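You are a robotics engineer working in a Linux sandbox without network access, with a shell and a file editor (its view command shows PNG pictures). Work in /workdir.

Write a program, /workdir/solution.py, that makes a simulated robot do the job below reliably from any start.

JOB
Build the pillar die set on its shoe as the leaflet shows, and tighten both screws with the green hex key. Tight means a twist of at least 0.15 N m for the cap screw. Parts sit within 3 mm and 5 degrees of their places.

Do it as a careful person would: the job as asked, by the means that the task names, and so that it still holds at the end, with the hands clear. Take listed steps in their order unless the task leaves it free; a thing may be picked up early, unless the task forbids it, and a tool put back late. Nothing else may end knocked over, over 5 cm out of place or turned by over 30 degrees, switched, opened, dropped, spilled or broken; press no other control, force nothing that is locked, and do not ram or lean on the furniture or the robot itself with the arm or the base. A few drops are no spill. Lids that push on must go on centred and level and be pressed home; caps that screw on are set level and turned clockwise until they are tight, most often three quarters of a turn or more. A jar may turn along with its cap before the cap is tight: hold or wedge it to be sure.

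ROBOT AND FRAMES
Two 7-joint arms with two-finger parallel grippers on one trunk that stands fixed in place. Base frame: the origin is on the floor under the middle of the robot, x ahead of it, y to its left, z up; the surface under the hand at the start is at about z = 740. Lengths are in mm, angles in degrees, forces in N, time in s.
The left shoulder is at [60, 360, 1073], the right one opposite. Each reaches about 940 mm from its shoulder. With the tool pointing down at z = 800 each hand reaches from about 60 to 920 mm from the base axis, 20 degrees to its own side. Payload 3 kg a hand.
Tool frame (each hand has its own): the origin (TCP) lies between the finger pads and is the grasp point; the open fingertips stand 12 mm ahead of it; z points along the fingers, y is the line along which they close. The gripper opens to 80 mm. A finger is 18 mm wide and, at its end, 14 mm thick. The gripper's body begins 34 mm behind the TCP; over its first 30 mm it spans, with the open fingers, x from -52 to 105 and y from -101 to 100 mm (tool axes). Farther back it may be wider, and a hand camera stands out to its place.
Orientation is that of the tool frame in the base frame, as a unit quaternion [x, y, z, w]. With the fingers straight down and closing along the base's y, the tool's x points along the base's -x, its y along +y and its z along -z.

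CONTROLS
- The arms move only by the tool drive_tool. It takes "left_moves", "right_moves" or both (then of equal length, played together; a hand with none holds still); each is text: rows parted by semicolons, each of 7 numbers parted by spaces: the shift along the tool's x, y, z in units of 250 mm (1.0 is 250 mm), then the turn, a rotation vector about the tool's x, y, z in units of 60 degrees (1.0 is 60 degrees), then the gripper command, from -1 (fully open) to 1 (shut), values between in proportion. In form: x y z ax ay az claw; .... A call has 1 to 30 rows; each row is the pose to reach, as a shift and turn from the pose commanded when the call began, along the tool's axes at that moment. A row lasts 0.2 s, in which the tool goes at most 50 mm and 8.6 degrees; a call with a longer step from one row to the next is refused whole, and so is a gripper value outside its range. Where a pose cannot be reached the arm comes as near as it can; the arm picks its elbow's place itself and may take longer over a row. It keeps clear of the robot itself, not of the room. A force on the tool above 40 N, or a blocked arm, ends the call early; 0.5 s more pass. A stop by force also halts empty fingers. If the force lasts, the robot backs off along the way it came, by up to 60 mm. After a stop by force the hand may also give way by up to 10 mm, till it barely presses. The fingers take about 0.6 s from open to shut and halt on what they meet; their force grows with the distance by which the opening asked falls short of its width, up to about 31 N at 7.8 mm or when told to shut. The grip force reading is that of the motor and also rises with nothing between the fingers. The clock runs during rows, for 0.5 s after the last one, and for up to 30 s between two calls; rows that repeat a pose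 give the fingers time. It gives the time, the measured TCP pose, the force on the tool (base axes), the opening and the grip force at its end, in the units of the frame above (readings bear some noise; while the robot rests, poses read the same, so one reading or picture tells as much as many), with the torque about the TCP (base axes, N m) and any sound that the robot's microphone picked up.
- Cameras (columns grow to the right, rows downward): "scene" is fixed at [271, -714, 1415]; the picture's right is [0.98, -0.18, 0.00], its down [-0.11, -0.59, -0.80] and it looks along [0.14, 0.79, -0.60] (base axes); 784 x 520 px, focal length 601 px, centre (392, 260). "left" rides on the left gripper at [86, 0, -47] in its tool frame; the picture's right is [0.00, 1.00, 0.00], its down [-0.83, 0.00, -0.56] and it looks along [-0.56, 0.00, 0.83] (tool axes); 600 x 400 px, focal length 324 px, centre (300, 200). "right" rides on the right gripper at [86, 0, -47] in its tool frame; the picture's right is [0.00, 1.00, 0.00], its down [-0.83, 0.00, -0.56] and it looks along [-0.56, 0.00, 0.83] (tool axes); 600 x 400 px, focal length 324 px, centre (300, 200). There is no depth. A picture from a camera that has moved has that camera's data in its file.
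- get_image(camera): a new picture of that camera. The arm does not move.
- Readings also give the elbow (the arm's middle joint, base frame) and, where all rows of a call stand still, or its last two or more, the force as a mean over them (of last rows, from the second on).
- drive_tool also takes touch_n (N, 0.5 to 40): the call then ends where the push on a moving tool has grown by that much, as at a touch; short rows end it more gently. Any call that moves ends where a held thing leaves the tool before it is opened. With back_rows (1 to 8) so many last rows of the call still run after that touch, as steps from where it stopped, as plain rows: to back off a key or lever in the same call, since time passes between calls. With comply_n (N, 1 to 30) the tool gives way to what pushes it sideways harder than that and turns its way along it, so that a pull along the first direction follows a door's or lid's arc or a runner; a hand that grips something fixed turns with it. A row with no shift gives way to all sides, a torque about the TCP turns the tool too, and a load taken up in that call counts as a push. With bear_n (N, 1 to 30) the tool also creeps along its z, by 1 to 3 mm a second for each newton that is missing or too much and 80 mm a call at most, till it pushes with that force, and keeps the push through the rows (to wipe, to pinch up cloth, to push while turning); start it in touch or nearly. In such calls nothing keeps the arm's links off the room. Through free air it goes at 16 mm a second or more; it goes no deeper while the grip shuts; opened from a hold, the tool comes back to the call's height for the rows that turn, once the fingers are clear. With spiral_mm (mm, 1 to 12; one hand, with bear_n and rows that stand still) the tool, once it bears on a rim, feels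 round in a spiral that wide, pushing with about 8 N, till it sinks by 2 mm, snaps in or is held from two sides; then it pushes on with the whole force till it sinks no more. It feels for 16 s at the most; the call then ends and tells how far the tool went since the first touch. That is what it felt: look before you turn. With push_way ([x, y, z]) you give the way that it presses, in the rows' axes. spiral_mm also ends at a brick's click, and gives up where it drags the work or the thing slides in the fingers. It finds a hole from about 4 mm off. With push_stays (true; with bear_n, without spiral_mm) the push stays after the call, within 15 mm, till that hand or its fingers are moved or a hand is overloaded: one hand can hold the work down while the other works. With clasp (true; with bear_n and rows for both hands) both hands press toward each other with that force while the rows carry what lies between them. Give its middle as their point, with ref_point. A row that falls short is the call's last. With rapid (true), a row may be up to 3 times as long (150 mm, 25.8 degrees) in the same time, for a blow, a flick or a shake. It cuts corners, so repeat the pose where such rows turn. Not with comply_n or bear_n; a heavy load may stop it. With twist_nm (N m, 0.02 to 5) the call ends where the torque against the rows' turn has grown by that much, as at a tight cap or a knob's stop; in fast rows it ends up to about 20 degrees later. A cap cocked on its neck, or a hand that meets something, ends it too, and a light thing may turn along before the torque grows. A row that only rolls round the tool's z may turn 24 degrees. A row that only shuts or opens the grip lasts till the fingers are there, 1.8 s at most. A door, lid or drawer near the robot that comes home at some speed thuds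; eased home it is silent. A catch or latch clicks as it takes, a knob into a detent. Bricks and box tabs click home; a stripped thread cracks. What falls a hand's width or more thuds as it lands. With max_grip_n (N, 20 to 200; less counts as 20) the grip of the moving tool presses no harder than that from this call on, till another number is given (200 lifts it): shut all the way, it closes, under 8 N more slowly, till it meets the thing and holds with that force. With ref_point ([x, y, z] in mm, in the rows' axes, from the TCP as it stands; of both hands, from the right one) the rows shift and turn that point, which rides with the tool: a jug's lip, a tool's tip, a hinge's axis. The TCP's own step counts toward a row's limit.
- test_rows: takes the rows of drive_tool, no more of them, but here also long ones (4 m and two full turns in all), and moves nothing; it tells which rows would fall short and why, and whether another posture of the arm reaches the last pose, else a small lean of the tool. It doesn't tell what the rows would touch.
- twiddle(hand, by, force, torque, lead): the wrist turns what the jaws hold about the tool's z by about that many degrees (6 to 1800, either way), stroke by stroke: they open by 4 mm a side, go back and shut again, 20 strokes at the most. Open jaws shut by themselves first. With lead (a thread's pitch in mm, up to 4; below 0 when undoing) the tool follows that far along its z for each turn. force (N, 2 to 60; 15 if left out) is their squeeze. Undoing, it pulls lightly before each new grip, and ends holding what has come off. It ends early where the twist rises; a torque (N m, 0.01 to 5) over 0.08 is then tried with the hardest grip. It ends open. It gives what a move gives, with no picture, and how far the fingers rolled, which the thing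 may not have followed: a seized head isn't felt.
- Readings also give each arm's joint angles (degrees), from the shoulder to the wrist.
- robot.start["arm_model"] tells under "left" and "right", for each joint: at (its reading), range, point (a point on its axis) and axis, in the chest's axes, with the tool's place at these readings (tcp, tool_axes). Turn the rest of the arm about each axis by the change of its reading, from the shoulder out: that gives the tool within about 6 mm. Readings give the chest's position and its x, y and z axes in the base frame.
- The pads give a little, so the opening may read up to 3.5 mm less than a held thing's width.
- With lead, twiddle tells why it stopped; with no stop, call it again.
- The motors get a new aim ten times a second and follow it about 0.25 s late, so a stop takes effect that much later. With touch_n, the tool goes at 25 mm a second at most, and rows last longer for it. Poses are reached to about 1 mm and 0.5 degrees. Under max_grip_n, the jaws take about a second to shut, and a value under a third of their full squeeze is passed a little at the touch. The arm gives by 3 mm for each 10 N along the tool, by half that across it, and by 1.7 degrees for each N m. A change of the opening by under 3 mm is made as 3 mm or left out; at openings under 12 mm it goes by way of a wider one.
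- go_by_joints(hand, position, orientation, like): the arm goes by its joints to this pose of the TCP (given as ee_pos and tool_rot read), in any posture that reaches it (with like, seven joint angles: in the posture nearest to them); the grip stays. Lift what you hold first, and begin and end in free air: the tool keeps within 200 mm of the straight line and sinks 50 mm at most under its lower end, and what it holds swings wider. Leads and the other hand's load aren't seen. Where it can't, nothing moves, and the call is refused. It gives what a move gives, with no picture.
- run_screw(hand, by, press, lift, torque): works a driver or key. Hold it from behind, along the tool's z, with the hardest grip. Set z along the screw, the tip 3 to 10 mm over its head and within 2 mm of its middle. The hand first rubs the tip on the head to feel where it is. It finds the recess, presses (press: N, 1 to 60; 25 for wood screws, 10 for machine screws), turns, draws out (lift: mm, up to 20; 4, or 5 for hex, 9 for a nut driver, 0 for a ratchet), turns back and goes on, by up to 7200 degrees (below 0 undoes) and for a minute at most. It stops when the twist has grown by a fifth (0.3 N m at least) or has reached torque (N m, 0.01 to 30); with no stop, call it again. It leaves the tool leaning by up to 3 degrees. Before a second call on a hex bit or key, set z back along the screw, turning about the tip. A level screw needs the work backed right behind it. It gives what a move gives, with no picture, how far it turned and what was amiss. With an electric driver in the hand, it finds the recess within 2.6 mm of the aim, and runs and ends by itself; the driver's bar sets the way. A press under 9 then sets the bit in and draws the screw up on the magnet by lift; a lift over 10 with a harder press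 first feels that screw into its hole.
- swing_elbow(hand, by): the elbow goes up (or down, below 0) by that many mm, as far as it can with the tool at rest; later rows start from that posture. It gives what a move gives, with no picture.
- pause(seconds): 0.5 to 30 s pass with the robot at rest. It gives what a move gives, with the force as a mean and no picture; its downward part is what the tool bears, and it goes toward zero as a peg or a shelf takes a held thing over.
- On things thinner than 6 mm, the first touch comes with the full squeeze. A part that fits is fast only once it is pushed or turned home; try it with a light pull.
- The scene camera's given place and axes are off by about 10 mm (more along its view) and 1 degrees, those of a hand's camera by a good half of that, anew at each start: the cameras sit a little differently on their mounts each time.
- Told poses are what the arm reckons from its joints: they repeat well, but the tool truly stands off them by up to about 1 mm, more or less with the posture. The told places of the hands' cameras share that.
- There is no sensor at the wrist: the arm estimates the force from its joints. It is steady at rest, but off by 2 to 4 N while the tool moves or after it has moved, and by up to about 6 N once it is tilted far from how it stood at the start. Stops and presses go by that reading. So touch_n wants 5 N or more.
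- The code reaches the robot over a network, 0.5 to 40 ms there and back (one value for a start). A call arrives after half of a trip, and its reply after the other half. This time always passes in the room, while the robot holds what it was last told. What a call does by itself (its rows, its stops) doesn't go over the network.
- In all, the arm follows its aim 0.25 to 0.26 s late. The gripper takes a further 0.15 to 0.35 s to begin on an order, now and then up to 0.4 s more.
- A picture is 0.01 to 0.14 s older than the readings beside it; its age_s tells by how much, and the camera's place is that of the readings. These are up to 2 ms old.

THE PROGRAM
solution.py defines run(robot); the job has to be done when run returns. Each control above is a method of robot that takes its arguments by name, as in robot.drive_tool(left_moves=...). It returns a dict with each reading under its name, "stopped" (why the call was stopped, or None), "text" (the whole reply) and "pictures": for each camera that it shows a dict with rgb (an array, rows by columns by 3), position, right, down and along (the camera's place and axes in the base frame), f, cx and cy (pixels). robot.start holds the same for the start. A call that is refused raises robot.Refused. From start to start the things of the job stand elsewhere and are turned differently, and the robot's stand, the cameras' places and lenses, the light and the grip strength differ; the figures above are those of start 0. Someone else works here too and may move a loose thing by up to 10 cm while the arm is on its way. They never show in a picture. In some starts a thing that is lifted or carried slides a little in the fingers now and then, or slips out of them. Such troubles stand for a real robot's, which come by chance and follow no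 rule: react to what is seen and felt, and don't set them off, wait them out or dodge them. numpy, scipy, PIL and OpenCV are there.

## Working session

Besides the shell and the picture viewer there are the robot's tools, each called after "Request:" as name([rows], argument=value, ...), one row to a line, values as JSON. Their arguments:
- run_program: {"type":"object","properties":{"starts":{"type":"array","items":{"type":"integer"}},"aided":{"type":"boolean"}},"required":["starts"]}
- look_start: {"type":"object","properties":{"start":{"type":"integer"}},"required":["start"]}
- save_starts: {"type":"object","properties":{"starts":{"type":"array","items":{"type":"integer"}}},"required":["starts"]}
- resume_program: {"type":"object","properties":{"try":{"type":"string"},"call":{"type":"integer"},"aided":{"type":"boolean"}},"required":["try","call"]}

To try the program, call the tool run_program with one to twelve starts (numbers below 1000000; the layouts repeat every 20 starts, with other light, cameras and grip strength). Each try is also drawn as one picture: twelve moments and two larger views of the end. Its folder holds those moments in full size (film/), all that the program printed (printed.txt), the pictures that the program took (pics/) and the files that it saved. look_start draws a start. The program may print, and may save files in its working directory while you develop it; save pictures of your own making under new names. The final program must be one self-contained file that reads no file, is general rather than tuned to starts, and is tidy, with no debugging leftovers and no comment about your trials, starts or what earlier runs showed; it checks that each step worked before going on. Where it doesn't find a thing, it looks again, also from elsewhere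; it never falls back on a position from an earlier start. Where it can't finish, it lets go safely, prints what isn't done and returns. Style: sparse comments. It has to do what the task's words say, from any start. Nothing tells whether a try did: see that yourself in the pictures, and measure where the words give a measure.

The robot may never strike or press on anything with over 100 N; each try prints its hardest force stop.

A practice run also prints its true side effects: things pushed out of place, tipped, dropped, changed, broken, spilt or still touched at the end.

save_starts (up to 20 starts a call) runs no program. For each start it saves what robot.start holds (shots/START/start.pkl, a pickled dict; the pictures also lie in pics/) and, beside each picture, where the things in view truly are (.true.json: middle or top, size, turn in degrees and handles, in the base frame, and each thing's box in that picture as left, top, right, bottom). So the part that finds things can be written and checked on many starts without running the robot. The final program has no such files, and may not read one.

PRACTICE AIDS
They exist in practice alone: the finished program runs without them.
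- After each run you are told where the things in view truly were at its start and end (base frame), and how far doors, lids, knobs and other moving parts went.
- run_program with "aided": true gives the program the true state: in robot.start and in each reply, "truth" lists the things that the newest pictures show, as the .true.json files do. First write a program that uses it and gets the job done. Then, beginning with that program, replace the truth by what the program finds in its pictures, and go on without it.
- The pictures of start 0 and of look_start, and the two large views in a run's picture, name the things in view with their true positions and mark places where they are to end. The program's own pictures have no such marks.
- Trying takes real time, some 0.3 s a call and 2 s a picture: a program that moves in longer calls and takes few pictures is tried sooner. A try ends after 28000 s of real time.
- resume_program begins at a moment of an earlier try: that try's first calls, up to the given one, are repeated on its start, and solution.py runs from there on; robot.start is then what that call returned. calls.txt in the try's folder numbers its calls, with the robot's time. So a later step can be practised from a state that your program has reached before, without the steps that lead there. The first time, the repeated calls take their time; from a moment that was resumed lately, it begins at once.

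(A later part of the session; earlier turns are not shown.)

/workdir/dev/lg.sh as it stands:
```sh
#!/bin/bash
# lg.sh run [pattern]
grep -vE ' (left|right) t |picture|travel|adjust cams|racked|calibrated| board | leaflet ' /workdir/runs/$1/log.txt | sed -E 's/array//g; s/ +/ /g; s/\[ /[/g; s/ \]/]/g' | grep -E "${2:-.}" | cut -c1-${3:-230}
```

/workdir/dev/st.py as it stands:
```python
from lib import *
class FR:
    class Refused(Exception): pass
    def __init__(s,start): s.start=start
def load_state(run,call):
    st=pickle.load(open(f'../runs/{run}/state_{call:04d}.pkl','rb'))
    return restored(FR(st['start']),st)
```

Request:
run_program(starts=[160,162,164,166,168,170,171,174,176,177])

```text
start 160: the program ran to its end; ended at 892 s after 528 calls; force stops 0; side effects: none; picture: runs/026_start160/film.png
truly, at the start (base frame, mm): guide pillar middle [607.0, 272.0, 809.0], turned -90.0 degrees; dowel middle [607.0, 187.0, 775.0], turned -90.0 degrees; urethane spring middle [551.0, 255.0, 777.0], turned -169.0 degrees; guide bush middle [407.0, 268.0, 767.0], turned -123.0 degrees; guide pillar middle [607.0, 227.0, 809.0], turned -90.0 degrees; dowel middle [607.0, 153.0, 775.0], turned -90.0 degrees; urethane spring middle [487.0, 209.0, 777.0], turned 63.0 degrees; guide bush middle [565.0, 139.0, 767.0], turned -100.0 degrees; die plate middle [372.0, -14.0, 757.0], turned -104.0 degrees; die button middle [387.0, 90.0, 762.0], turned 75.0 degrees; stripper bridge middle [518.0, -290.0, 757.0], turned 58.0 degrees; blue top plate middle [597.0, 10.0, 759.0], turned -90.0 degrees; headed punch middle [387.0, -133.0, 774.0], turned -57.0 degrees; shank plate middle [432.0, -221.0, 771.0], turned -1.0 degrees; cap screw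 middle [616.0, 121.0, 757.0], turned -75.0 degrees; cap screw middle [627.0, -104.0, 757.0], turned -142.0 degrees
truly, at the end (base frame, mm): guide pillar middle [607.0, 272.0, 809.0], turned -90.0 degrees; dowel middle [480.0, -17.0, 782.0], turned -121.0 degrees; urethane spring middle [551.0, 255.0, 777.0], turned -169.0 degrees; guide bush middle [407.0, 268.0, 767.0], turned -123.0 degrees; guide pillar middle [607.0, 227.0, 809.0], turned -90.0 degrees; dowel middle [480.0, 37.0, 782.0], turned -135.0 degrees; urethane spring middle [487.0, 209.0, 777.0], turned 63.0 degrees; guide bush middle [565.0, 139.0, 767.0], turned -100.0 degrees; die plate middle [480.0, 9.0, 780.0], turned -89.0 degrees; die button middle [480.0, 9.0, 784.0], turned 125.0 degrees; stripper bridge middle [523.0, -163.0, 761.0], turned 120.0 degrees; blue top plate middle [597.0, 10.0, 759.0], turned -90.0 degrees; headed punch middle [387.0, -133.0, 774.0], turned -57.0 degrees; shank plate middle [432.0, -221.0, 771.0], turned -1.0 degrees; cap screw middle [616.0, 121.0, 757.0], turned -75.0 degrees; cap screw middle [627.0, -104.0, 757.0], turned -142.0 degrees
Stopped: the stripper bridge would not go in.
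Not done: fitting the stripper bridge, fitting the guide pillar on the left, fitting the guide pillar on the right, fitting the spring on the left, fitting the spring on the right, fitting the guide bush on the left, fitting the guide bush on the right, fitting the blue top plate, fitting the punch, fitting the shank plate, fitting the cap screw on the left, fitting the cap screw on the right, tightening the cap screw on the left, tightening the cap screw on the right.

start 162: the program ran to its end; ended at 1339 s after 884 calls; force stops 0; side effects: none; picture: runs/026_start162/film.png
truly, at the start (base frame, mm): guide pillar middle [607.0, 122.0, 809.0], turned -90.0 degrees; dowel middle [607.0, 37.0, 775.0], turned -90.0 degrees; urethane spring middle [498.0, 143.0, 777.0], turned -109.0 degrees; guide bush middle [392.0, -19.0, 767.0], turned 77.0 degrees; guide pillar middle [607.0, 77.0, 809.0], turned -90.0 degrees; dowel middle [607.0, 3.0, 775.0], turned -90.0 degrees; urethane spring middle [535.0, 56.0, 777.0], turned -90.0 degrees; guide bush middle [481.0, 79.0, 767.0], turned 39.0 degrees; die plate middle [371.0, 99.0, 757.0], turned 50.0 degrees; die button middle [549.0, 133.0, 762.0], turned -47.0 degrees; stripper bridge middle [497.0, -429.0, 761.0], turned 171.0 degrees; blue top plate middle [597.0, -140.0, 759.0], turned -90.0 degrees; headed punch middle [491.0, -353.0, 774.0], turned -14.0 degrees; shank plate middle [360.0, -215.0, 768.0], turned 9.0 degrees; cap screw middle [504.0, -259.0, 757.0], turned -50.0 degrees; cap screw middle [444.0, -280.0, 757.0], turned 157.0 degrees
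truly, at the end (base frame, mm): guide pillar middle [480.0, -204.0, 811.0], turned 118.0 degrees; urethane spring middle [481.0, -76.0, 799.0], turned -122.0 degrees; guide bush middle [479.0, -204.0, 839.0], turned 126.0 degrees; guide pillar middle [480.0, -76.0, 811.0], turned 135.0 degrees; urethane spring middle [479.0, -204.0, 799.0], turned 21.0 degrees; guide bush middle [481.0, -76.0, 839.0], turned 45.0 degrees; die plate middle [480.0, -139.0, 780.0], turned 89.0 degrees; blue top plate middle [480.0, -140.0, 837.0], turned -90.0 degrees; shank plate middle [480.0, -140.0, 863.0], turned 90.0 degrees; cap screw middle [480.0, -167.0, 852.0], turned -139.0 degrees; cap screw middle [480.0, -113.0, 852.0], turned 8.0 degrees; green hex key middle [607.0, -402.0, 818.0], turned 0.0 degrees; die shoe middle [480.0, -140.0, 763.0], turned -90.0 degrees; pillar set board middle [505.0, -140.0, 763.0], turned -90.0 degrees; pillar die set leaflet middle [775.0, -119.0, 873.0], turned -96.0 degrees
The die set is built and both screws are tight.

start 164: the program ran to its end; ended at 1312 s after 880 calls; force stops 1, the hardest at 40 N; side effects: none; picture: runs/026_start164/film.png
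truly, at the start (base frame, mm): guide pillar middle [557.0, 172.0, 809.0], turned -90.0 degrees; dowel middle [557.0, 87.0, 775.0], turned -90.0 degrees; urethane spring middle [454.0, 160.0, 777.0], turned -170.0 degrees; guide bush middle [497.0, 49.0, 767.0], turned -35.0 degrees; guide pillar middle [557.0, 127.0, 809.0], turned -90.0 degrees; dowel middle [557.0, 53.0, 775.0], turned -90.0 degrees; urethane spring middle [418.0, 52.0, 777.0], turned 107.0 degrees; guide bush middle [325.0, 216.0, 760.0], turned -63.0 degrees; die plate middle [358.0, 134.0, 758.0], turned 26.0 degrees; die button middle [341.0, 26.0, 762.0], turned -16.0 degrees; stripper bridge middle [316.0, -195.0, 757.0], turned 116.0 degrees; blue top plate middle [547.0, -90.0, 759.0], turned -90.0 degrees; headed punch middle [529.0, -316.0, 774.0], turned 90.0 degrees; shank plate middle [414.0, -339.0, 771.0], turned 6.0 degrees; cap screw middle [484.0, -361.0, 757.0], turned -134.0 degrees; cap screw middle [386.0, -231.0, 757.0], turned -145.0 degrees
truly, at the end (base frame, mm): guide pillar middle [430.0, -154.0, 811.0], turned -104.0 degrees; urethane spring middle [429.0, -153.0, 799.0], turned 61.0 degrees; guide bush middle [430.0, -26.0, 839.0], turned -143.0 degrees; guide pillar middle [430.0, -26.0, 811.0], turned -166.0 degrees; urethane spring middle [431.0, -26.0, 799.0], turned 66.0 degrees; guide bush middle [430.0, -154.0, 839.0], turned -113.0 degrees; die plate middle [429.0, -90.0, 780.0], turned -90.0 degrees; die button middle [429.0, -90.0, 784.0], turned -86.0 degrees; stripper bridge middle [430.0, -90.0, 795.0], turned -90.0 degrees; blue top plate middle [430.0, -91.0, 837.0], turned -90.0 degrees; shank plate middle [430.0, -90.0, 863.0], turned 90.0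 degrees; cap screw middle [430.0, -64.0, 852.0], turned 39.0 degrees; cap screw middle [430.0, -118.0, 852.0], turned -78.0 degrees; green hex key middle [557.0, -352.0, 818.0], turned -2.0 degrees; die shoe middle [430.0, -90.0, 763.0], turned -90.0 degrees; pillar set board middle [455.0, -90.0, 763.0], turned -90.0 degrees
The die set is built and both screws are tight.

start 166: the program ran to its end; ended at 1308 s after 892 calls; force stops 0; side effects: none; picture: runs/026_start166/film.png
truly, at the start (base frame, mm): guide pillar middle [557.0, 222.0, 809.0], turned -90.0 degrees; dowel middle [557.0, 137.0, 775.0], turned -90.0 degrees; urethane spring middle [504.0, 286.0, 755.0], turned 179.0 degrees; guide bush middle [423.0, 218.0, 767.0], turned -90.0 degrees; guide pillar middle [557.0, 177.0, 809.0], turned -90.0 degrees; dowel middle [557.0, 103.0, 775.0], turned -90.0 degrees; urethane spring middle [475.0, 171.0, 777.0], turned 86.0 degrees; guide bush middle [335.0, 94.0, 767.0], turned 154.0 degrees; die plate middle [322.0, 168.0, 758.0], turned 28.0 degrees; die button middle [485.0, 82.0, 762.0], turned 25.0 degrees; stripper bridge middle [384.0, -356.0, 752.0], turned -12.0 degrees; blue top plate middle [547.0, -40.0, 759.0], turned -90.0 degrees; headed punch middle [597.0, -256.0, 762.0], turned -70.0 degrees; shank plate middle [331.0, -41.0, 771.0], turned 79.0 degrees; cap screw middle [440.0, -200.0, 757.0], turned -149.0 degrees; cap screw middle [592.0, -213.0, 751.0], turned 55.0 degrees
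truly, at the end (base frame, mm): guide pillar middle [430.0, -104.0, 811.0], turned 179.0 degrees; urethane spring middle [430.0, -104.0, 799.0], turned -115.0 degrees; guide bush middle [430.0, -103.0, 839.0], turned -75.0 degrees; guide pillar middle [430.0, 25.0, 811.0], turned -167.0 degrees; urethane spring middle [431.0, 25.0, 799.0], turned 139.0 degrees; guide bush middle [431.0, 25.0, 839.0], turned -120.0 degrees; die plate middle [430.0, -39.0, 780.0], turned -90.0 degrees; stripper bridge middle [430.0, -40.0, 795.0], turned -90.0 degrees; blue top plate middle [430.0, -39.0, 837.0], turned -90.0 degrees; shank plate middle [430.0, -40.0, 863.0], turned -90.0 degrees; cap screw middle [430.0, -12.0, 852.0], turned 20.0 degrees; cap screw middle [431.0, -66.0, 852.0], turned -83.0 degrees; green hex key middle [555.0, -299.0, 818.0], turned 0.0 degrees; pillar die set leaflet middle [749.0, 38.0, 873.0], turned -93.0 degrees; pillar set board middle [455.0, -40.0, 763.0], turned -90.0 degrees; die shoe middle [430.0, -40.0, 763.0], turned -90.0 degrees
The die set is built and both screws are tight.

start 168: the program ran to its end; ended at 1362 s after 912 calls; force stops 0; side effects: none; picture: runs/026_start168/film.png
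truly, at the start (base frame, mm): guide pillar middle [557.0, 272.0, 809.0], turned -90.0 degrees; dowel middle [557.0, 187.0, 775.0], turned -90.0 degrees; urethane spring middle [485.0, 268.0, 777.0], turned -90.0 degrees; guide bush middle [338.0, 103.0, 767.0], turned 138.0 degrees; guide pillar middle [557.0, 227.0, 809.0], turned -90.0 degrees; dowel middle [557.0, 153.0, 775.0], turned -90.0 degrees; urethane spring middle [451.0, 222.0, 777.0], turned -13.0 degrees; guide bush middle [510.0, 151.0, 767.0], turned 77.0 degrees; die plate middle [329.0, 234.0, 758.0], turned -70.0 degrees; die button middle [358.0, 40.0, 762.0], turned -17.0 degrees; stripper bridge middle [314.0, -91.0, 757.0], turned 171.0 degrees; blue top plate middle [547.0, 10.0, 759.0], turned -90.0 degrees; headed punch middle [302.0, -253.0, 748.0], turned 82.0 degrees; shank plate middle [475.0, -254.0, 771.0], turned -87.0 degrees; cap screw middle [320.0, -224.0, 752.0], turned -145.0 degrees; cap screw middle [592.0, 100.0, 745.0], turned 41.0 degrees
truly, at the end (base frame, mm): guide pillar middle [430.0, -54.0, 811.0], turned -137.0 degrees; urethane spring middle [430.0, -53.0, 799.0], turned 105.0 degrees; guide bush middle [429.0, 74.0, 839.0], turned 73.0 degrees; guide pillar middle [430.0, 74.0, 811.0], turned 125.0 degrees; urethane spring middle [430.0, 74.0, 799.0], turned 13.0 degrees; guide bush middle [430.0, -54.0, 839.0], turned -11.0 degrees; die plate middle [430.0, 11.0, 780.0], turned -90.0 degrees; die button middle [430.0, 11.0, 784.0], turned -73.0 degrees; stripper bridge middle [430.0, 11.0, 795.0], turned 90.0 degrees; blue top plate middle [430.0, 10.0, 837.0], turned -89.0 degrees; shank plate middle [430.0, 10.0, 863.0], turned -90.0 degrees; cap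 screw middle [429.0, 37.0, 852.0], turned 93.0 degrees; cap screw middle [430.0, -17.0, 852.0], turned -85.0 degrees; green hex key middle [559.0, -251.0, 818.0], turned 0.0 degrees; die shoe middle [430.0, 10.0, 763.0], turned -90.0 degrees; pillar set board middle [455.0, 10.0, 763.0], turned -90.0 degrees
The die set is built and both screws are tight.

start 170: the program ran to its end; ended at 1411 s after 972 calls; force stops 0; side effects: none; picture: runs/026_start170/film.png
truly, at the start (base frame, mm): guide pillar middle [657.0, 272.0, 809.0], turned -90.0 degrees; dowel middle [657.0, 187.0, 775.0], turned -90.0 degrees; urethane spring middle [394.0, 101.0, 755.0], turned -89.0 degrees; guide bush middle [503.0, 213.0, 767.0], turned -112.0 degrees; guide pillar middle [657.0, 227.0, 809.0], turned -90.0 degrees; dowel middle [657.0, 153.0, 775.0], turned -90.0 degrees; urethane spring middle [391.0, 210.0, 755.0], turned -89.0 degrees; guide bush middle [614.0, 130.0, 767.0], turned 95.0 degrees; die plate middle [424.0, 299.0, 756.0], turned -41.0 degrees; die button middle [618.0, -113.0, 762.0], turned -8.0 degrees; stripper bridge middle [415.0, -122.0, 757.0], turned -33.0 degrees; blue top plate middle [647.0, 10.0, 759.0], turned -90.0 degrees; headed punch middle [402.0, -252.0, 748.0], turned -65.0 degrees; shank plate middle [494.0, -240.0, 771.0], turned -109.0 degrees; cap screw middle [401.0, -217.0, 745.0], turned 32.0 degrees; cap screw middle [495.0, -135.0, 757.0], turned -153.0 degrees
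truly, at the end (base frame, mm): guide pillar middle [530.0, -54.0, 811.0], turned -123.0 degrees; urethane spring middle [529.0, -53.0, 799.0], turned -113.0 degrees; guide bush middle [530.0, 75.0, 839.0], turned -23.0 degrees; guide pillar middle [530.0, 74.0, 811.0], turned 136.0 degrees; urethane spring middle [531.0, 75.0, 799.0], turned -127.0 degrees; guide bush middle [529.0, -54.0, 839.0], turned 81.0 degrees; die plate middle [530.0, 10.0, 780.0], turned -89.0 degrees; stripper bridge middle [530.0, 10.0, 795.0], turned -89.0 degrees; blue top plate middle [530.0, 10.0, 837.0], turned -90.0 degrees; shank plate middle [530.0, 10.0, 863.0], turned -90.0 degrees; cap screw middle [530.0, 37.0, 852.0], turned 177.0 degrees; cap screw middle [530.0, -17.0, 852.0], turned -99.0 degrees; green hex key middle [658.0, -251.0, 818.0], turned 0.0 degrees; die shoe middle [530.0, 10.0, 763.0], turned -90.0 degrees; pillar set board middle [555.0, 10.0, 763.0], turned -90.0 degrees; pillar die set leaflet middle [829.0, 31.0, 873.0], turned -92.0 degrees
The die set is built and both screws are tight.

start 171: the program ran to its end; ended at 1313 s after 854 calls; force stops 1, the hardest at 40 N; side effects: none; picture: runs/026_start171/film.png
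truly, at the start (base frame, mm): guide pillar middle [657.0, 172.0, 809.0], turned -90.0 degrees; dowel middle [657.0, 87.0, 775.0], turned -90.0 degrees; urethane spring middle [595.0, 198.0, 777.0], turned -150.0 degrees; guide bush middle [579.0, 42.0, 767.0], turned 51.0 degrees; guide pillar middle [657.0, 127.0, 809.0], turned -90.0 degrees; dowel middle [657.0, 53.0, 775.0], turned -90.0 degrees; urethane spring middle [585.0, 106.0, 777.0], turned -90.0 degrees; guide bush middle [537.0, 160.0, 767.0], turned 85.0 degrees; die plate middle [417.0, 88.0, 756.0], turned -65.0 degrees; die button middle [496.0, 37.0, 762.0], turned -76.0 degrees; stripper bridge middle [529.0, -391.0, 757.0], turned 102.0 degrees; blue top plate middle [647.0, -90.0, 759.0], turned -90.0 degrees; headed punch middle [576.0, -387.0, 762.0], turned 65.0 degrees; shank plate middle [427.0, -190.0, 771.0], turned -103.0 degrees; cap screw middle [537.0, -227.0, 757.0], turned -165.0 degrees; cap screw middle [593.0, -412.0, 745.0], turned -177.0 degrees
truly, at the end (base frame, mm): guide pillar middle [530.0, -154.0, 811.0], turned -104.0 degrees; urethane spring middle [529.0, -154.0, 799.0], turned -157.0 degrees; guide bush middle [529.0, -154.0, 839.0], turned 118.0 degrees; guide pillar middle [530.0, -26.0, 811.0], turned 146.0 degrees; urethane spring middle [530.0, -26.0, 799.0], turned -90.0 degrees; guide bush middle [530.0, -26.0, 839.0], turned 5.0 degrees; die plate middle [529.0, -90.0, 780.0], turned -90.0 degrees; die button middle [529.0, -90.0, 784.0], turned -17.0 degrees; stripper bridge middle [529.0, -90.0, 795.0], turned 90.0 degrees; blue top plate middle [530.0, -90.0, 837.0], turned -90.0 degrees; shank plate middle [530.0, -90.0, 863.0], turned -90.0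 degrees; cap screw middle [530.0, -117.0, 852.0], turned -67.0 degrees; cap screw middle [530.0, -63.0, 852.0], turned 62.0 degrees; green hex key middle [656.0, -355.0, 818.0], turned 0.0 degrees; die shoe middle [530.0, -90.0, 763.0], turned -90.0 degrees; pillar set board middle [555.0, -90.0, 763.0], turned -90.0 degrees
The die set is built and both screws are tight.

start 174: the program ran to its end; ended at 1446 s after 956 calls; force stops 0; side effects: none; picture: runs/026_start174/film.png
truly, at the start (base frame, mm): guide pillar middle [557.0, 322.0, 809.0], turned -90.0 degrees; dowel middle [557.0, 237.0, 775.0], turned -90.0 degrees; urethane spring middle [515.0, 262.0, 777.0], turned -95.0 degrees; guide bush middle [308.0, 382.0, 754.0], turned 21.0 degrees; guide pillar middle [557.0, 277.0, 809.0], turned -90.0 degrees; dowel middle [557.0, 203.0, 775.0], turned -90.0 degrees; urethane spring middle [453.0, 188.0, 777.0], turned 114.0 degrees; guide bush middle [472.0, 311.0, 767.0], turned -101.0 degrees; die plate middle [323.0, 267.0, 758.0], turned -56.0 degrees; die button middle [338.0, 143.0, 762.0], turned 50.0 degrees; stripper bridge middle [330.0, -21.0, 761.0], turned -108.0 degrees; blue top plate middle [547.0, 60.0, 759.0], turned -90.0 degrees; headed punch middle [499.0, 214.0, 774.0], turned -72.0 degrees; shank plate middle [493.0, -124.0, 771.0], turned 9.0 degrees; cap screw middle [352.0, -171.0, 757.0], turned 125.0 degrees; cap screw middle [493.0, -71.0, 757.0], turned 64.0 degrees
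truly, at the end (base frame, mm): guide pillar middle [429.0, -4.0, 811.0], turned -45.0 degrees; urethane spring middle [429.0, -4.0, 799.0], turned -102.0 degrees; guide bush middle [428.0, -4.0, 839.0], turned 157.0 degrees; guide pillar middle [430.0, 124.0, 811.0], turned -136.0 degrees; urethane spring middle [431.0, 124.0, 799.0], turned 148.0 degrees; guide bush middle [430.0, 124.0, 839.0], turned -171.0 degrees; die plate middle [430.0, 60.0, 780.0], turned -91.0 degrees; stripper bridge middle [430.0, 61.0, 795.0], turned 90.0 degrees; blue top plate middle [429.0, 60.0, 837.0], turned -90.0 degrees; shank plate middle [430.0, 60.0, 863.0], turned -90.0 degrees; cap screw middle [429.0, 87.0, 852.0], turned 36.0 degrees; cap screw middle [429.0, 33.0, 852.0], turned -59.0 degrees; green hex key middle [555.0, -205.0, 818.0], turned 0.0 degrees; die shoe middle [430.0, 60.0, 763.0], turned -90.0 degrees; pillar set board middle [455.0, 60.0, 763.0], turned -90.0 degrees; pillar die set leaflet middle [761.0, -7.0, 873.0], turned -86.0 degrees
The die set is built and both screws are tight.

start 176: the program ran to its end; ended at 1368 s after 905 calls; force stops 0; side effects: none; picture: runs/026_start176/film.png
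truly, at the start (base frame, mm): guide pillar middle [607.0, 322.0, 809.0], turned -90.0 degrees; dowel middle [607.0, 237.0, 775.0], turned -90.0 degrees; urethane spring middle [332.0, 245.0, 755.0], turned -90.0 degrees; guide bush middle [490.0, 205.0, 767.0], turned -178.0 degrees; guide pillar middle [607.0, 277.0, 809.0], turned -90.0 degrees; dowel middle [607.0, 203.0, 775.0], turned -90.0 degrees; urethane spring middle [380.0, 331.0, 777.0], turned -159.0 degrees; guide bush middle [529.0, 329.0, 767.0], turned -22.0 degrees; die plate middle [365.0, 47.0, 756.0], turned 30.0 degrees; die button middle [423.0, 268.0, 762.0], turned 102.0 degrees; stripper bridge middle [409.0, -258.0, 754.0], turned -4.0 degrees; blue top plate middle [610.0, 71.0, 759.0], turned -73.0 degrees; headed punch middle [382.0, -29.0, 774.0], turned 71.0 degrees; shank plate middle [487.0, -86.0, 771.0], turned 141.0 degrees; cap screw middle [388.0, -104.0, 757.0], turned 150.0 degrees; cap screw middle [661.0, -154.0, 745.0], turned -151.0 degrees
truly, at the end (base frame, mm): guide pillar middle [480.0, -4.0, 811.0], turned 105.0 degrees; urethane spring middle [479.0, -4.0, 799.0], turned -10.0 degrees; guide bush middle [480.0, -4.0, 839.0], turned 48.0 degrees; guide pillar middle [480.0, 124.0, 811.0], turned -150.0 degrees; urethane spring middle [481.0, 124.0, 799.0], turned 159.0 degrees; guide bush middle [481.0, 124.0, 839.0], turned -83.0 degrees; die plate middle [480.0, 59.0, 780.0], turned 90.0 degrees; die button middle [480.0, 59.0, 784.0], turned -46.0 degrees; stripper bridge middle [480.0, 59.0, 795.0], turned -90.0 degrees; blue top plate middle [480.0, 60.0, 837.0], turned -90.0 degrees; shank plate middle [480.0, 60.0, 863.0], turned 90.0 degrees;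 cap screw middle [480.0, 87.0, 852.0], turned 52.0 degrees; cap screw middle [480.0, 33.0, 852.0], turned 167.0 degrees; pillar die set leaflet middle [786.0, 35.0, 873.0], turned -86.0 degrees; green hex key middle [608.0, -200.0, 818.0], turned 0.0 degrees; pillar set board middle [505.0, 60.0, 763.0], turned -90.0 degrees
The die set is built and both screws are tight.

start 177: the program ran to its end; ended at 1345 s after 909 calls; force stops 0; side effects: none; picture: runs/026_start177/film.png
truly, at the start (base frame, mm): guide pillar middle [557.0, 122.0, 809.0], turned -90.0 degrees; dowel middle [557.0, 37.0, 775.0], turned -90.0 degrees; urethane spring middle [399.0, 189.0, 755.0], turned 180.0 degrees; guide bush middle [428.0, 3.0, 767.0], turned -120.0 degrees; guide pillar middle [557.0, 77.0, 809.0], turned -90.0 degrees; dowel middle [557.0, 3.0, 775.0], turned -90.0 degrees; urethane spring middle [496.0, 141.0, 777.0], turned 146.0 degrees; guide bush middle [339.0, -168.0, 767.0], turned -65.0 degrees; die plate middle [329.0, 83.0, 758.0], turned 102.0 degrees; die button middle [349.0, -34.0, 762.0], turned 77.0 degrees; stripper bridge middle [332.0, -336.0, 757.0], turned -171.0 degrees; blue top plate middle [547.0, -140.0, 759.0], turned -90.0 degrees; headed punch middle [342.0, -251.0, 774.0], turned 21.0 degrees; shank plate middle [372.0, -412.0, 771.0], turned -132.0 degrees; cap screw middle [499.0, -322.0, 757.0], turned -150.0 degrees; cap screw middle [457.0, -411.0, 757.0], turned -69.0 degrees
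truly, at the end (base frame, mm): guide pillar middle [430.0, -204.0, 811.0], turned 180.0 degrees; urethane spring middle [430.0, -204.0, 799.0], turned -7.0 degrees; guide bush middle [431.0, -205.0, 839.0], turned -94.0 degrees; guide pillar middle [428.0, -77.0, 811.0], turned -167.0 degrees; urethane spring middle [429.0, -76.0, 799.0], turned 158.0 degrees; guide bush middle [428.0, -77.0, 839.0], turned -171.0 degrees; die plate middle [430.0, -141.0, 780.0], turned 90.0 degrees; blue top plate middle [429.0, -141.0, 837.0], turned -88.0 degrees; shank plate middle [429.0, -140.0, 863.0], turned -91.0 degrees; cap screw middle [428.0, -114.0, 852.0], turned 28.0 degrees; cap screw middle [430.0, -168.0, 852.0], turned -77.0 degrees; green hex key middle [557.0, -403.0, 818.0], turned 0.0 degrees; die shoe middle [430.0, -140.0, 763.0], turned -90.0 degrees; pillar set board middle [455.0, -140.0, 763.0], turned -90.0 degrees; pillar die set leaflet middle [735.0, -110.0, 873.0], turned -99.0 degrees
The die set is built and both screws are tight.
```

```bash
cd /workdir/dev; ./lg.sh 026_start160 . 260 | awk '{c=substr($2,2)+0; if (c>160) print}' | head -150
```

```text
 389.8 c166 sighted die button 0.68 [0.52 0.01 0.17 0.1 -1.5 0.] 38
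 399.2 c170 gripped die button want 21.6 got 21.1 off [-0.09 -0.11 -0.53]
 430.2 c180 in hand 0.57 [0.37 0.14 -0.66 0.02 0.53 -0.]
 430.3 c180 refit []
 430.3 c180 gauged [0.6, 0.38] [0.35 -0.16 -0.75 -0.12 0.38 0.] [-0.0, -0.94] [87, 305]
 444.1 c183 lowered die button to 36.8 aim 36.4 F [-0.3 1. -0.2] off [0.35 0.17]
 458.0 c191 confirm die button 0.57 [-24.81 -0.33 32.41] lean [-0.76 -0.42] yaw 0.7 profile [(32, 0.57), (33, 0.52), (37, 0.27), (41, 0.21), (43, 0.19)]
 458.2 c191 refit []
 458.3 c191 CHECKPOINT 191 stripper bridge
 462.0 c191 PLAN stripper bridge [12.64 -300.79 5.15] 12.0 fit 1.3 r g0.7 w28 pick 0.9 -6/ 58 o42 place 0.4 6/ 90 [-25 0 43] t0
 477.5 c197 sighted stripper bridge 0.04 [-1.74 -1.94 -0.19 0.28 -0.16 -0.16] 43
 477.6 c197 TROUBLE the stripper bridge is not where it was
 500.5 c208 spot stripper bridge 0.73 (([25.29, -356.34, -2.99]), 180.0) [44, 45, 46]
 512.1 c208 PLAN stripper bridge [25.29 -356.34 -2.99] 180.0 SET DOWN 25.5 r g1.1 w28 pick 1.3 0/ 77 o42 place 24.2 0/ -60 [17 -172 9] t180
 528.6 c212 sighted stripper bridge 0.67 [-0.3 -0.43 0.6 0.35 -0.5 0.07] 47
 535.3 c216 gripped stripper bridge want 28 got 27.6 off [-0.13 0.3 -0.29]
 559.9 c223 in hand 0.53 [0.28 0.17 -0.63 0.34 -0.12 -0.55]
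 560.5 c223 refit []
 560.5 c223 gauged [0.55] [0.03 0.11 -0.67 0.57 0.03 -0.43] [-0.01] [94]
 597.3 c238 spot stripper bridge 0.68 (([17.58, -173.23, 9.01]), 180.0) [49, 50, 51]
 607.5 c238 PLAN stripper bridge [17.58 -173.23 9.01] 180.0 SET DOWN 25.8 l g1.1 w28 pick 1.4 0/ -60 o42 place 24.3 0/ -90 [17 -172 9] t180
 629.0 c243 sighted stripper bridge 0.63 [-0.38 1.21 0.6 -0.16 -0.21 -0.12] 52
 640.1 c247 gripped stripper bridge want 28 got 27.6 off [0.15 -0.23 -0.75]
 651.0 c251 in hand 0.56 [0.27 0.09 0.14 0.32 0.47 0.71]
 651.1 c251 refit []
 651.1 c251 gauged [0.56] [-0.56 -0. -0.46 0.37 0.49 0.83] [-0.0] [85]
 692.2 c267 spot stripper bridge 0.69 (([17.65, -173.35, 9.]), 180.0) [54, 55, 56]
 712.5 c267 PLAN stripper bridge [17.65 -173.35 9.] 180.0 SET DOWN 25.5 r g1.1 w28 pick 1.4 0/ 91 o42 place 24.1 0/ -60 [17 -172 9] t180
 727.6 c272 sighted stripper bridge 0.7 [-0.22 -0.35 0.7 0.56 -0.45 -0.08] 57
 741.0 c276 gripped stripper bridge want 28 got 27.6 off [-0.15 0.33 0.3]
 760.0 c282 in hand 0.52 [0.55 0.29 -0.74 0.14 0.01 -0.16]
 760.6 c282 refit []
 760.6 c282 gauged [0.54] [0.51 0.2 -0.61 0.12 0.46 -0.03] [-0.01] [94]
 799.3 c297 spot stripper bridge 0.7 (([18. , -173.01, 9.01]), 180.0) [59, 60, 61]
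 812.7 c297 PLAN stripper bridge [18. -173.01 9.01] 180.0 SET DOWN 25.8 l g1.1 w28 pick 1.4 0/ -60 o42 place 24.3 0/ -90 [17 -172 9] t180
 830.9 c302 sighted stripper bridge 0.63 [-0.17 1.19 0.7 -0.3 -0.16 -0.1] 62
 845.4 c306 gripped stripper bridge want 28 got 27.6 off [-0.34 -0.08 0.4]
 856.8 c310 in hand 0.51 [0.71 0.13 0.01 0.37 0.62 -0.45]
 857.9 c310 refit []
 857.9 c310 gauged [0.51] [-0.01 0.07 -0.42 0.44 0.65 -0.41] [-0.0] [86]
 903.1 c326 spot stripper bridge 0.64 (([17.26, -173.25, 9.02]), 180.0) [64, 65, 66]
 913.4 c326 PLAN stripper bridge [17.26 -173.25 9.02] 180.0 SET DOWN 25.5 r g1.1 w28 pick 1.4 -0/ 91 o42 place 24.1 0/ -60 [17 -172 9] t180
 930.8 c331 sighted stripper bridge 0.7 [-0.22 -0.24 0.72 0.6 -0.52 -0.12] 67
 943.3 c335 gripped stripper bridge want 28 got 27.6 off [0.26 -0.47 -0.13]
 961.6 c341 in hand 0.53 [0.84 0.21 -0.69 0.2 -0.04 -0.19]
 962.1 c341 refit []
 962.2 c341 gauged [0.55] [0.71 0.24 -0.76 0.3 0.09 -0.06] [-0.01] [94]
 997.8 c356 spot stripper bridge 0.66 (([17.8 , -173.35, 9.01]), 180.0) [69, 70, 71]
1008.6 c356 PLAN stripper bridge [17.8 -173.35 9.01] 180.0 SET DOWN 25.8 l g1.1 w28 pick 1.4 0/ -60 o42 place 24.3 0/ -90 [17 -172 9] t180
1027.4 c361 sighted stripper bridge 0.63 [-0.26 1.26 0.61 -0.13 -0.31 -0.04] 72
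1040.9 c365 gripped stripper bridge want 28 got 27.6 off [-0.12 0.12 -0.05]
1050.6 c369 in hand 0.51 [0.27 0.05 -0.22 0.05 -0.23 0.23]
1051.1 c369 refit []
1051.1 c369 gauged [0.53] [-0.33 -0.01 -0.45 0.35 0.22 0.4] [-0.0] [86]
1096.0 c385 spot stripper bridge 0.69 (([17.24, -173.1 , 9.02]), 180.0) [74, 75, 76]
1106.1 c385 PLAN stripper bridge [17.24 -173.1 9.02] 180.0 SET DOWN 25.5 r g1.1 w28 pick 1.4 -0/ 90 o42 place 24.1 0/ -60 [17 -172 9] t180
1121.3 c390 sighted stripper bridge 0.71 [-0.45 -0.39 0.71 0.38 -0.24 0.23] 77
1135.3 c394 gripped stripper bridge want 28 got 27.6 off [0.38 -0.18 0.27]
1157.4 c400 in hand 0.53 [0.55 0.26 -0.62 -0.17 0.13 -0.31]
1158.0 c400 refit []
1158.0 c400 gauged [0.54] [0.53 0.1 -0.51 -0.52 0.39 -0.18] [-0.01] [95]
1194.2 c416 spot stripper bridge 0.72 (([17. , -173.49, 9.]), 180.0) [79, 80, 81]
1204.4 c416 PLAN stripper bridge [17. -173.49 9.] 180.0 SET DOWN 25.8 l g1.1 w28 pick 1.5 0/ -60 o42 place 24.3 0/ -90 [17 -172 9] t180
1222.0 c421 sighted stripper bridge 0.62 [-0.26 1.31 0.54 -0.07 -0.47 -0.19] 82
1232.3 c425 gripped stripper bridge want 28 got 27.6 off [-0.22 -0.5 0.29]
1242.8 c429 in hand 0.52 [0.19 0.16 -0.25 0.26 0.36 0.05]
1243.4 c429 refit []
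1243.4 c429 gauged [0.53] [-0.55 0.21 -0.55 0.38 0.59 0.25] [-0.0] [86]
1288.5 c445 spot stripper bridge 0.7 (([17.1 , -173.41, 9.01]), 180.0) [84, 85, 86]
1300.6 c445 PLAN stripper bridge [17.1 -173.41 9.01] 180.0 SET DOWN 25.5 r g1.1 w28 pick 1.4 0/ 90 o42 place 24.1 0/ -60 [17 -172 9] t180
1315.5 c450 sighted stripper bridge 0.67 [-0.14 -0.46 0.66 0.53 -0.57 0.21] 87
1324.7 c454 gripped stripper bridge want 28 got 27.6 off [-0.15 -0.49 0.41]
1342.3 c460 in hand 0.53 [0.88 0.27 -0.8 -0.15 0.27 -0.38]
1343.0 c460 refit []
1343.0 c460 gauged [0.55] [0.78 0.05 -0.86 -0.37 0.54 -0.19] [-0.01] [95]
1376.2 c475 spot stripper bridge 0.73 (([17.87, -173.46, 9.01]), 180.0) [89, 90, 91]
1389.5 c475 PLAN stripper bridge [17.87 -173.46 9.01] 180.0 SET DOWN 25.8 l g1.1 w28 pick 1.4 -0/ -61 o42 place 24.3 0/ -90 [17 -172 9] t180
1405.5 c480 sighted stripper bridge 0.63 [-0.44 1.46 0.68 -0.18 -0.25 -0.11] 92
1418.4 c484 gripped stripper bridge want 28 got 27.6 off [0.34 0.19 0.31]
1427.8 c488 in hand 0.51 [0.17 0.03 -0.18 0.37 0.16 0.23]
1428.5 c488 refit []
1428.5 c488 gauged [0.53] [-0.78 -0.2 -0.58 0.63 0.45 0.49] [-0.0] [86]
1468.1 c504 spot stripper bridge 0.7 (([17.92, -173.01, 9.01]), 180.0) [94, 95, 96]
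1480.9 c504 PLAN stripper bridge [17.92 -173.01 9.01] 180.0 SET DOWN 25.5 r g1.1 w28 pick 1.4 -0/ 90 o42 place 24.1 0/ -60 [17 -172 9] t180
1494.5 c509 sighted stripper bridge 0.71 [-0.39 -0.61 0.77 0.46 -0.28 0.02] 97
1505.1 c513 gripped stripper bridge want 28 got 27.6 off [0.26 -0.15 0.15]
1520.0 c519 in hand 0.52 [0.71 0.26 -0.7 0.15 0.14 -0.26]
1520.7 c519 refit []
1520.7 c519 gauged [0.54] [0.65 0.24 -0.81 -0.09 0.43 -0.09] [-0.01] [94]
1537.5 c525 Traceback (most recent call last):
```

View /workdir/runs/026_start160/film.png

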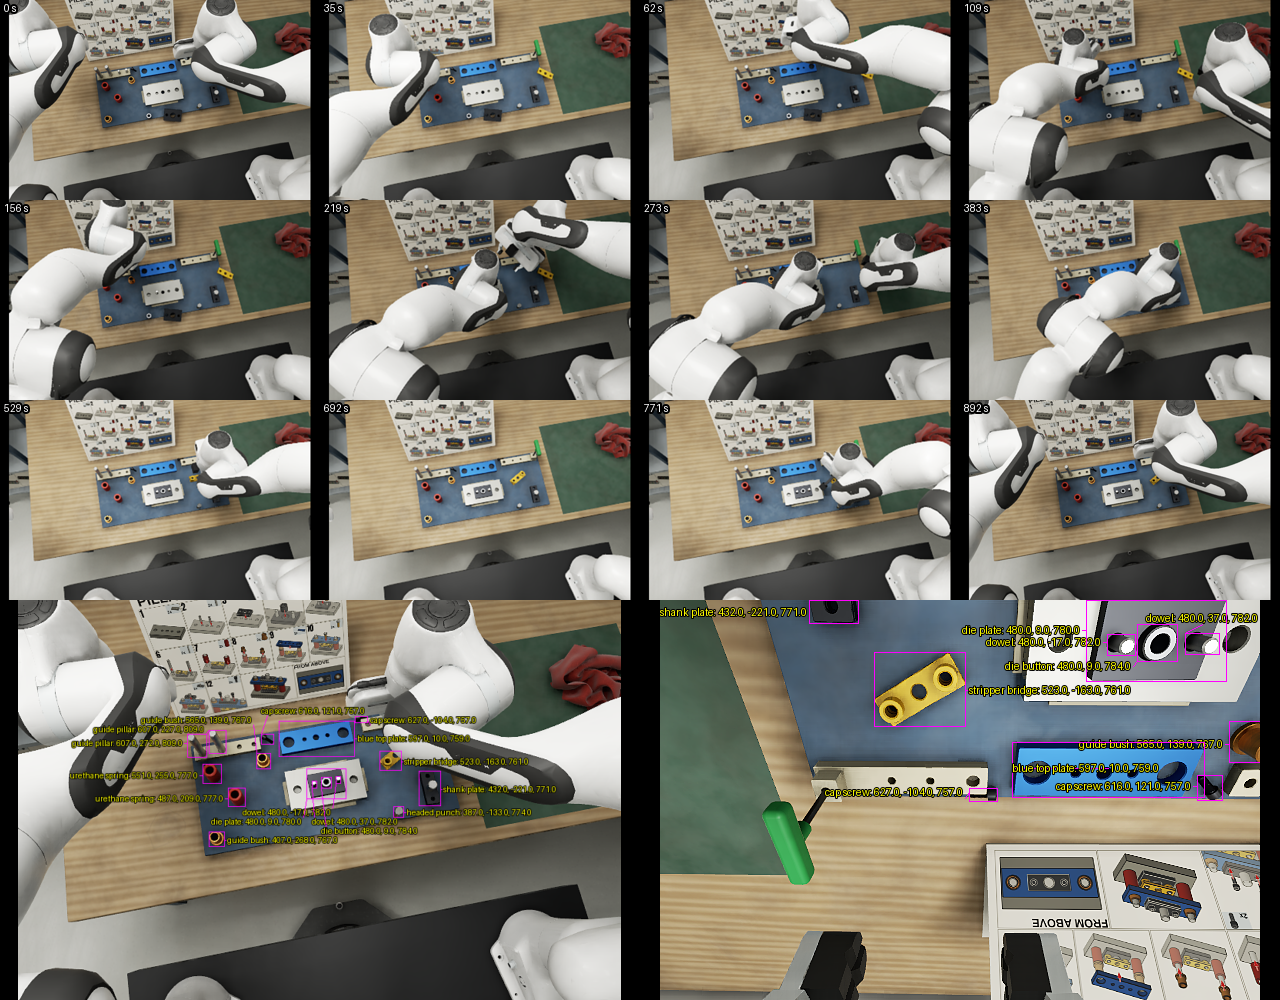

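```bash
cd /workdir/dev; export OMP_NUM_THREADS=1; cat src/14_kinds.py; (timeout 560 python3 plan3.py 026_start162 0 2 3 4 5 7 > /tmp/p1.txt 2>&1 &  timeout 560 python3 plan3.py 026_start162 9 11 12 13 14 > /tmp/p2.txt 2>&1; wait); cat /tmp/p1.txt /tmp/p2.txt | cut -c1-200
```

```text
# ---------------------------------------------------------------- the parts

class Kind:
    """A sort of part, centred on its origin with z up as it is fitted. Plates are long along y."""

    def __init__(self, name, colour, *solids, reversible=False):
        self.name, self.colour, self.reversible = name, colour, reversible
        self.shape = Shape(*solids, step=1.5 if max(s.half.max() for s in solids) < 30 else 2.5)
        self.round = all(s.round for s in solids)
        self.skin = skin(self.shape, 7)
        self.bottom, self.top = self.shape.corners[:, 2].min(), self.shape.corners[:, 2].max()
        low, high = self.shape.corners.min(0), self.shape.corners.max(0)
        points = np.random.default_rng(0).uniform(low, high, (6000, 3))
        inside = np.array([s.distance(points) for s in solids])
        self.weight_at = points[inside.min(0) < 0].mean(0) * Z
        for row, s in zip(inside, solids):
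            for x, y, r in s.holes:
                row[np.hypot(points[:, 0] - x, points[:, 1] - y) < r] = 1
        apart, chosen = np.where(inside.min(0) < -1, np.inf, 0), []
        for _ in range(48):
            chosen.append(apart.argmax())
            apart = np.minimum(apart, np.linalg.norm(points - points[chosen[-1]], axis=1))
        self.flesh = points[chosen]
        self.flesh_colours = np.array([solids[i].colour or colour for i in inside.argmin(0)[chosen]])
        self.rests = self.resting_turns()

    def resting_turns(self):
        faces, downs = ConvexHull(self.shape.corners).equations, []
        for face in faces:
            foot = self.weight_at - (face[:3] @ self.weight_at + face[3]) * face[:3]
            x, y, z = np.abs(face[:3]) * [1, 1, -1 if self.reversible or face[2] < 0 else 1]
            down = np.array([np.hypot(x, y), 0, z] if self.round else [x, y, z])
            if (faces[:, :3] @ foot + faces[:, 3]).max() < 1e-6 and all(angle(down, d) > 8 for d in downs):
                downs.append(down)
        return [swing(down, -Z) for down in sorted(downs, key=lambda d: d[2])]

    def steady(self, rest):
        """Whether the part is worth putting down so: not on its head, and not on a slender end."""
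        return rest[2, 2] > -0.3 and not (self.round and rest[2, 2] > 0.9 and self.shape.solids[-1].half[0] < 9)

    def symmetries(self, step=15):
        spins = [turn(Z, a) for a in range(0, 360, step if self.round else 180)]
        return np.array(spins + [turn(Y, 180) @ S for S in spins if self.reversible])

    def tidy(self, T):
        """The same placement, with a reversible part's z upward and a round part's y level."""
        T = T @ turn(Y, 180) if self.reversible and T[2, 2] < 0 else T
        if self.round:
            T = shifted(turn(Z, heading(T[:3, 2])) @ turn(Y, angle(T[:3, 2], Z)), T[:3, 3])
        return T


DOWEL = Kind('dowel', 'steel', rod(9.8, -22.5, 22.5), reversible=True)
PILLAR = Kind('guide pillar', 'steel', rod(15.8, -56, 56, bevel=1.5), reversible=True)
DIE_PLATE = Kind('die plate', 'black', block(51.4, 77.4, -6, 6, holes=((0, 0, 12), *pair(DOWEL_Y, 6))), reversible=True)
BUTTON = Kind('die button', 'steel', rod(21.3, -10, 10, bore=12.2, sink=0.6), reversible=True)
BRIDGE = Kind('stripper bridge', 'yellow', block(28, 76, 2.2, 9, holes=((0, 0, 6.3), *pair(DOWEL_Y, 5.2)), sink=0.8),
              *[rod(19.5, -9, 2.2, at=(0, y), bore=10.4, sink=0.8) for y in (-DOWEL_Y, DOWEL_Y)])
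SPRING = Kind('spring', 'red', rod(29.7, -25, 25, bore=16.9, bevel=1.7, sink=1.4), reversible=True)
BUSH = Kind('guide bush', 'bronze', rod(30.2, -15, -10, bore=16.9, sink=0.8), rod(23.4, -10, 15, bore=16.9, bevel=1.8, sink=0.8))
TOP_PLATE = Kind('blue top plate', 'blue', block(51.7, 167.7, -7, 7, holes=((0, 0, 6.6), *pair(DOWEL_Y, 4.35), *pair(PILLAR_Y, 12.9))),
                 reversible=True)
PUNCH = Kind('punch', 'gold', rod(17.5, 14, 22.5, 'steel'), rod(11.5, -22.5, 14))
SHANK_PLATE = Kind('shank plate', 'black', block(29.5, 75.6, -19, -5, holes=pair(DOWEL_Y, 4.9)), rod(19.8, -5, 19, 'steel', bevel=2))
SCREW = Kind('cap screw', 'black', rod(12.7, 6, 14, bore=6.8), rod(7.2, -14, 6, bevel=1.9))
KEY = Kind('hex key', 'green', block(16, 70, 34.3, 50.5, bevel=3.6), rod(13.8, 21, 34.3), rod(6.4, -50.5, 21, 'black', bevel=0.3))


@dataclass(eq=False)
class Part:
    kind: Kind
    pose: np.ndarray = None
    fitted: bool = False
    in_hand: np.ndarray = None
    last: np.ndarray = None
    sought: bool = False
    missed: bool = False
OK  dowel on the rest [0. 0. 1.] at [-106. -312.   10.] 1 1s ['fit 1.1']
OK  dowel on the rest [-1.  0.  0.] at [  86. -338.   -7.] 1 2s ['fit 9.3']
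OK  die plate rest [0. 0. 1.] at [-188.  156.   -6.] 1 1s ['fit 1.4']
OK  die plate rest [-0. -1.  0.] at [ -52. -321.   27.] 1 2s ['fit 7.1']
OK  die plate rest [-1.  0.  0.] at [-66. 338.  14.] 2 10s ['SET15.2', 'fit 6.1']
OK  die button rest [0. 0. 1.] at [ 40. 102.  10.] 1 2s ['fit 3.0']
OK  die button rest [-1.  0.  0.] at [ -64. -248.   11.] 2 25s ['SET 9.5', 'fit 7.8']
OK  stripper bri rest [0. 0. 1.] at [ 17. 337.  -3.] 1 3s ['fit 1.7']
OK  stripper bri rest [-0.93  0.    0.35] at [ 57. 144.  12.] 2 6s ['SET12.6', 'fit 5.2']
OK  stripper bri rest [-0.   -0.99  0.11] at [-160.  156.   26.] 1 1s ['fit 4.6']
OK  stripper bri rest [-1.  0.  0.] at [ 139. -330.    2.] 1 1s ['fit 6.9']
OK  stripper bri rest [-0.  0. -1.] at [ -32. -182.    9.] 2 9s ['SET19.4', 'fit 6.9']
OK  guide pillar rest [0. 0. 1.] at [56. 78. 56.] 1 1s ['fit 1.5']
OK  guide pillar rest [-1.  0.  0.] at [  52. -329.   -4.] 1 2s ['fit 7.9']
OK  spring on th rest [0. 0. 1.] at [-49. 317.  13.] 1 11s ['fit 2.9']
OK  spring on th rest [-1.  0.  0.] at [-106.  247.   15.] 1 1s ['fit 5.9']
OK  guide bush o rest [0. 0. 1.] at [-106. -312.    3.] 1 1s ['fit 1.2']
OK  guide bush o rest [-0.99  0.   -0.13] at [  86. -338.    2.] 1 0s ['fit 6.4']
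OK  guide bush o rest [-0.  0. -1.] at [-188.  156.    3.] 2 5s ['SET13.4', 'fit 6.0']
OK  blue top pla rest [0. 0. 1.] at [-15. 194.   7.] 1 1s ['fit 1.2']
OK  blue top pla rest [-0. -1.  0.] at [ 57. 144.  84.] 1 1s ['fit 5.5']
OK  blue top pla rest [-1.  0.  0.] at [ 139. -330.   14.] 2 4s ['SET13.0', 'fit 5.3']
OK  punch rest [0. 0. 1.] at [143. 311.  10.] 1 1s ['fit 2.8']
OK  punch rest [-1.    0.    0.08] at [ -32. -182.    8.] 1 1s ['fit 7.5']
OK  punch rest [-0.  0. -1.] at [56. 78. 22.] 2 6s ['SET14.9', 'fit 6.9']
OK  shank plate rest [0. 0. 1.] at [86. 86. 19.] 1 2s ['fit 1.1']
OK  shank plate rest [-0. -1.  0.] at [-55. 224.  38.] 1 1s ['fit 5.3']
OK  shank plate rest [-1.  0.  0.] at [-156.  248.    3.] 1 6s ['fit 9.2']
OK  shank plate rest [-0.   -0.65 -0.76] at [ -89. -216.   21.] 2 7s ['SET 8.2', 'fit 5.7']
OK  shank plate rest [-0.24 -0.57 -0.79] at [  50. -226.   21.] 2 9s ['SET23.7', 'fit 6.2']
OK  shank plate rest [-0.  0. -1.] at [-169.  328.    7.] 2 7s ['SET10.2', 'fit 5.6']
OK  cap screw on rest [0. 0. 1.] at [-198.  185.    2.] 1 1s ['fit 2.2']
OK  cap screw on rest [-0.99  0.    0.14] at [   6. -123.    5.] 1 1s ['fit10.7']
BAD cap screw on rest [-0.  0. -1.] at [  35. -207.   14.] 5 83s 
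      SET27.1 r g2.9 w 7 pick 3.0   0/  98 o21 place 24.1   0/  -0 [  17 -206   14] t180
      SET27.1 r g2.9 w 7 pick 3.0   0/ 105 o21 place 24.1   0/  -0 [  17 -206   14] t180
      SET27.1 r g2.9 w 7 pick 3.0   0/ 105 o21 place 24.1   0/  -0 [  17 -206   14] t180
      SET27.1 r g2.9 w 7 pick 3.0   0/ 105 o21 place 24.1   0/  -0 [  17 -206   14] t180
      SET27.1 r g2.9 w 7 pick 3.0   0/ 105 o21 place 24.1   0/  -0 [  17 -206   14] t180
```

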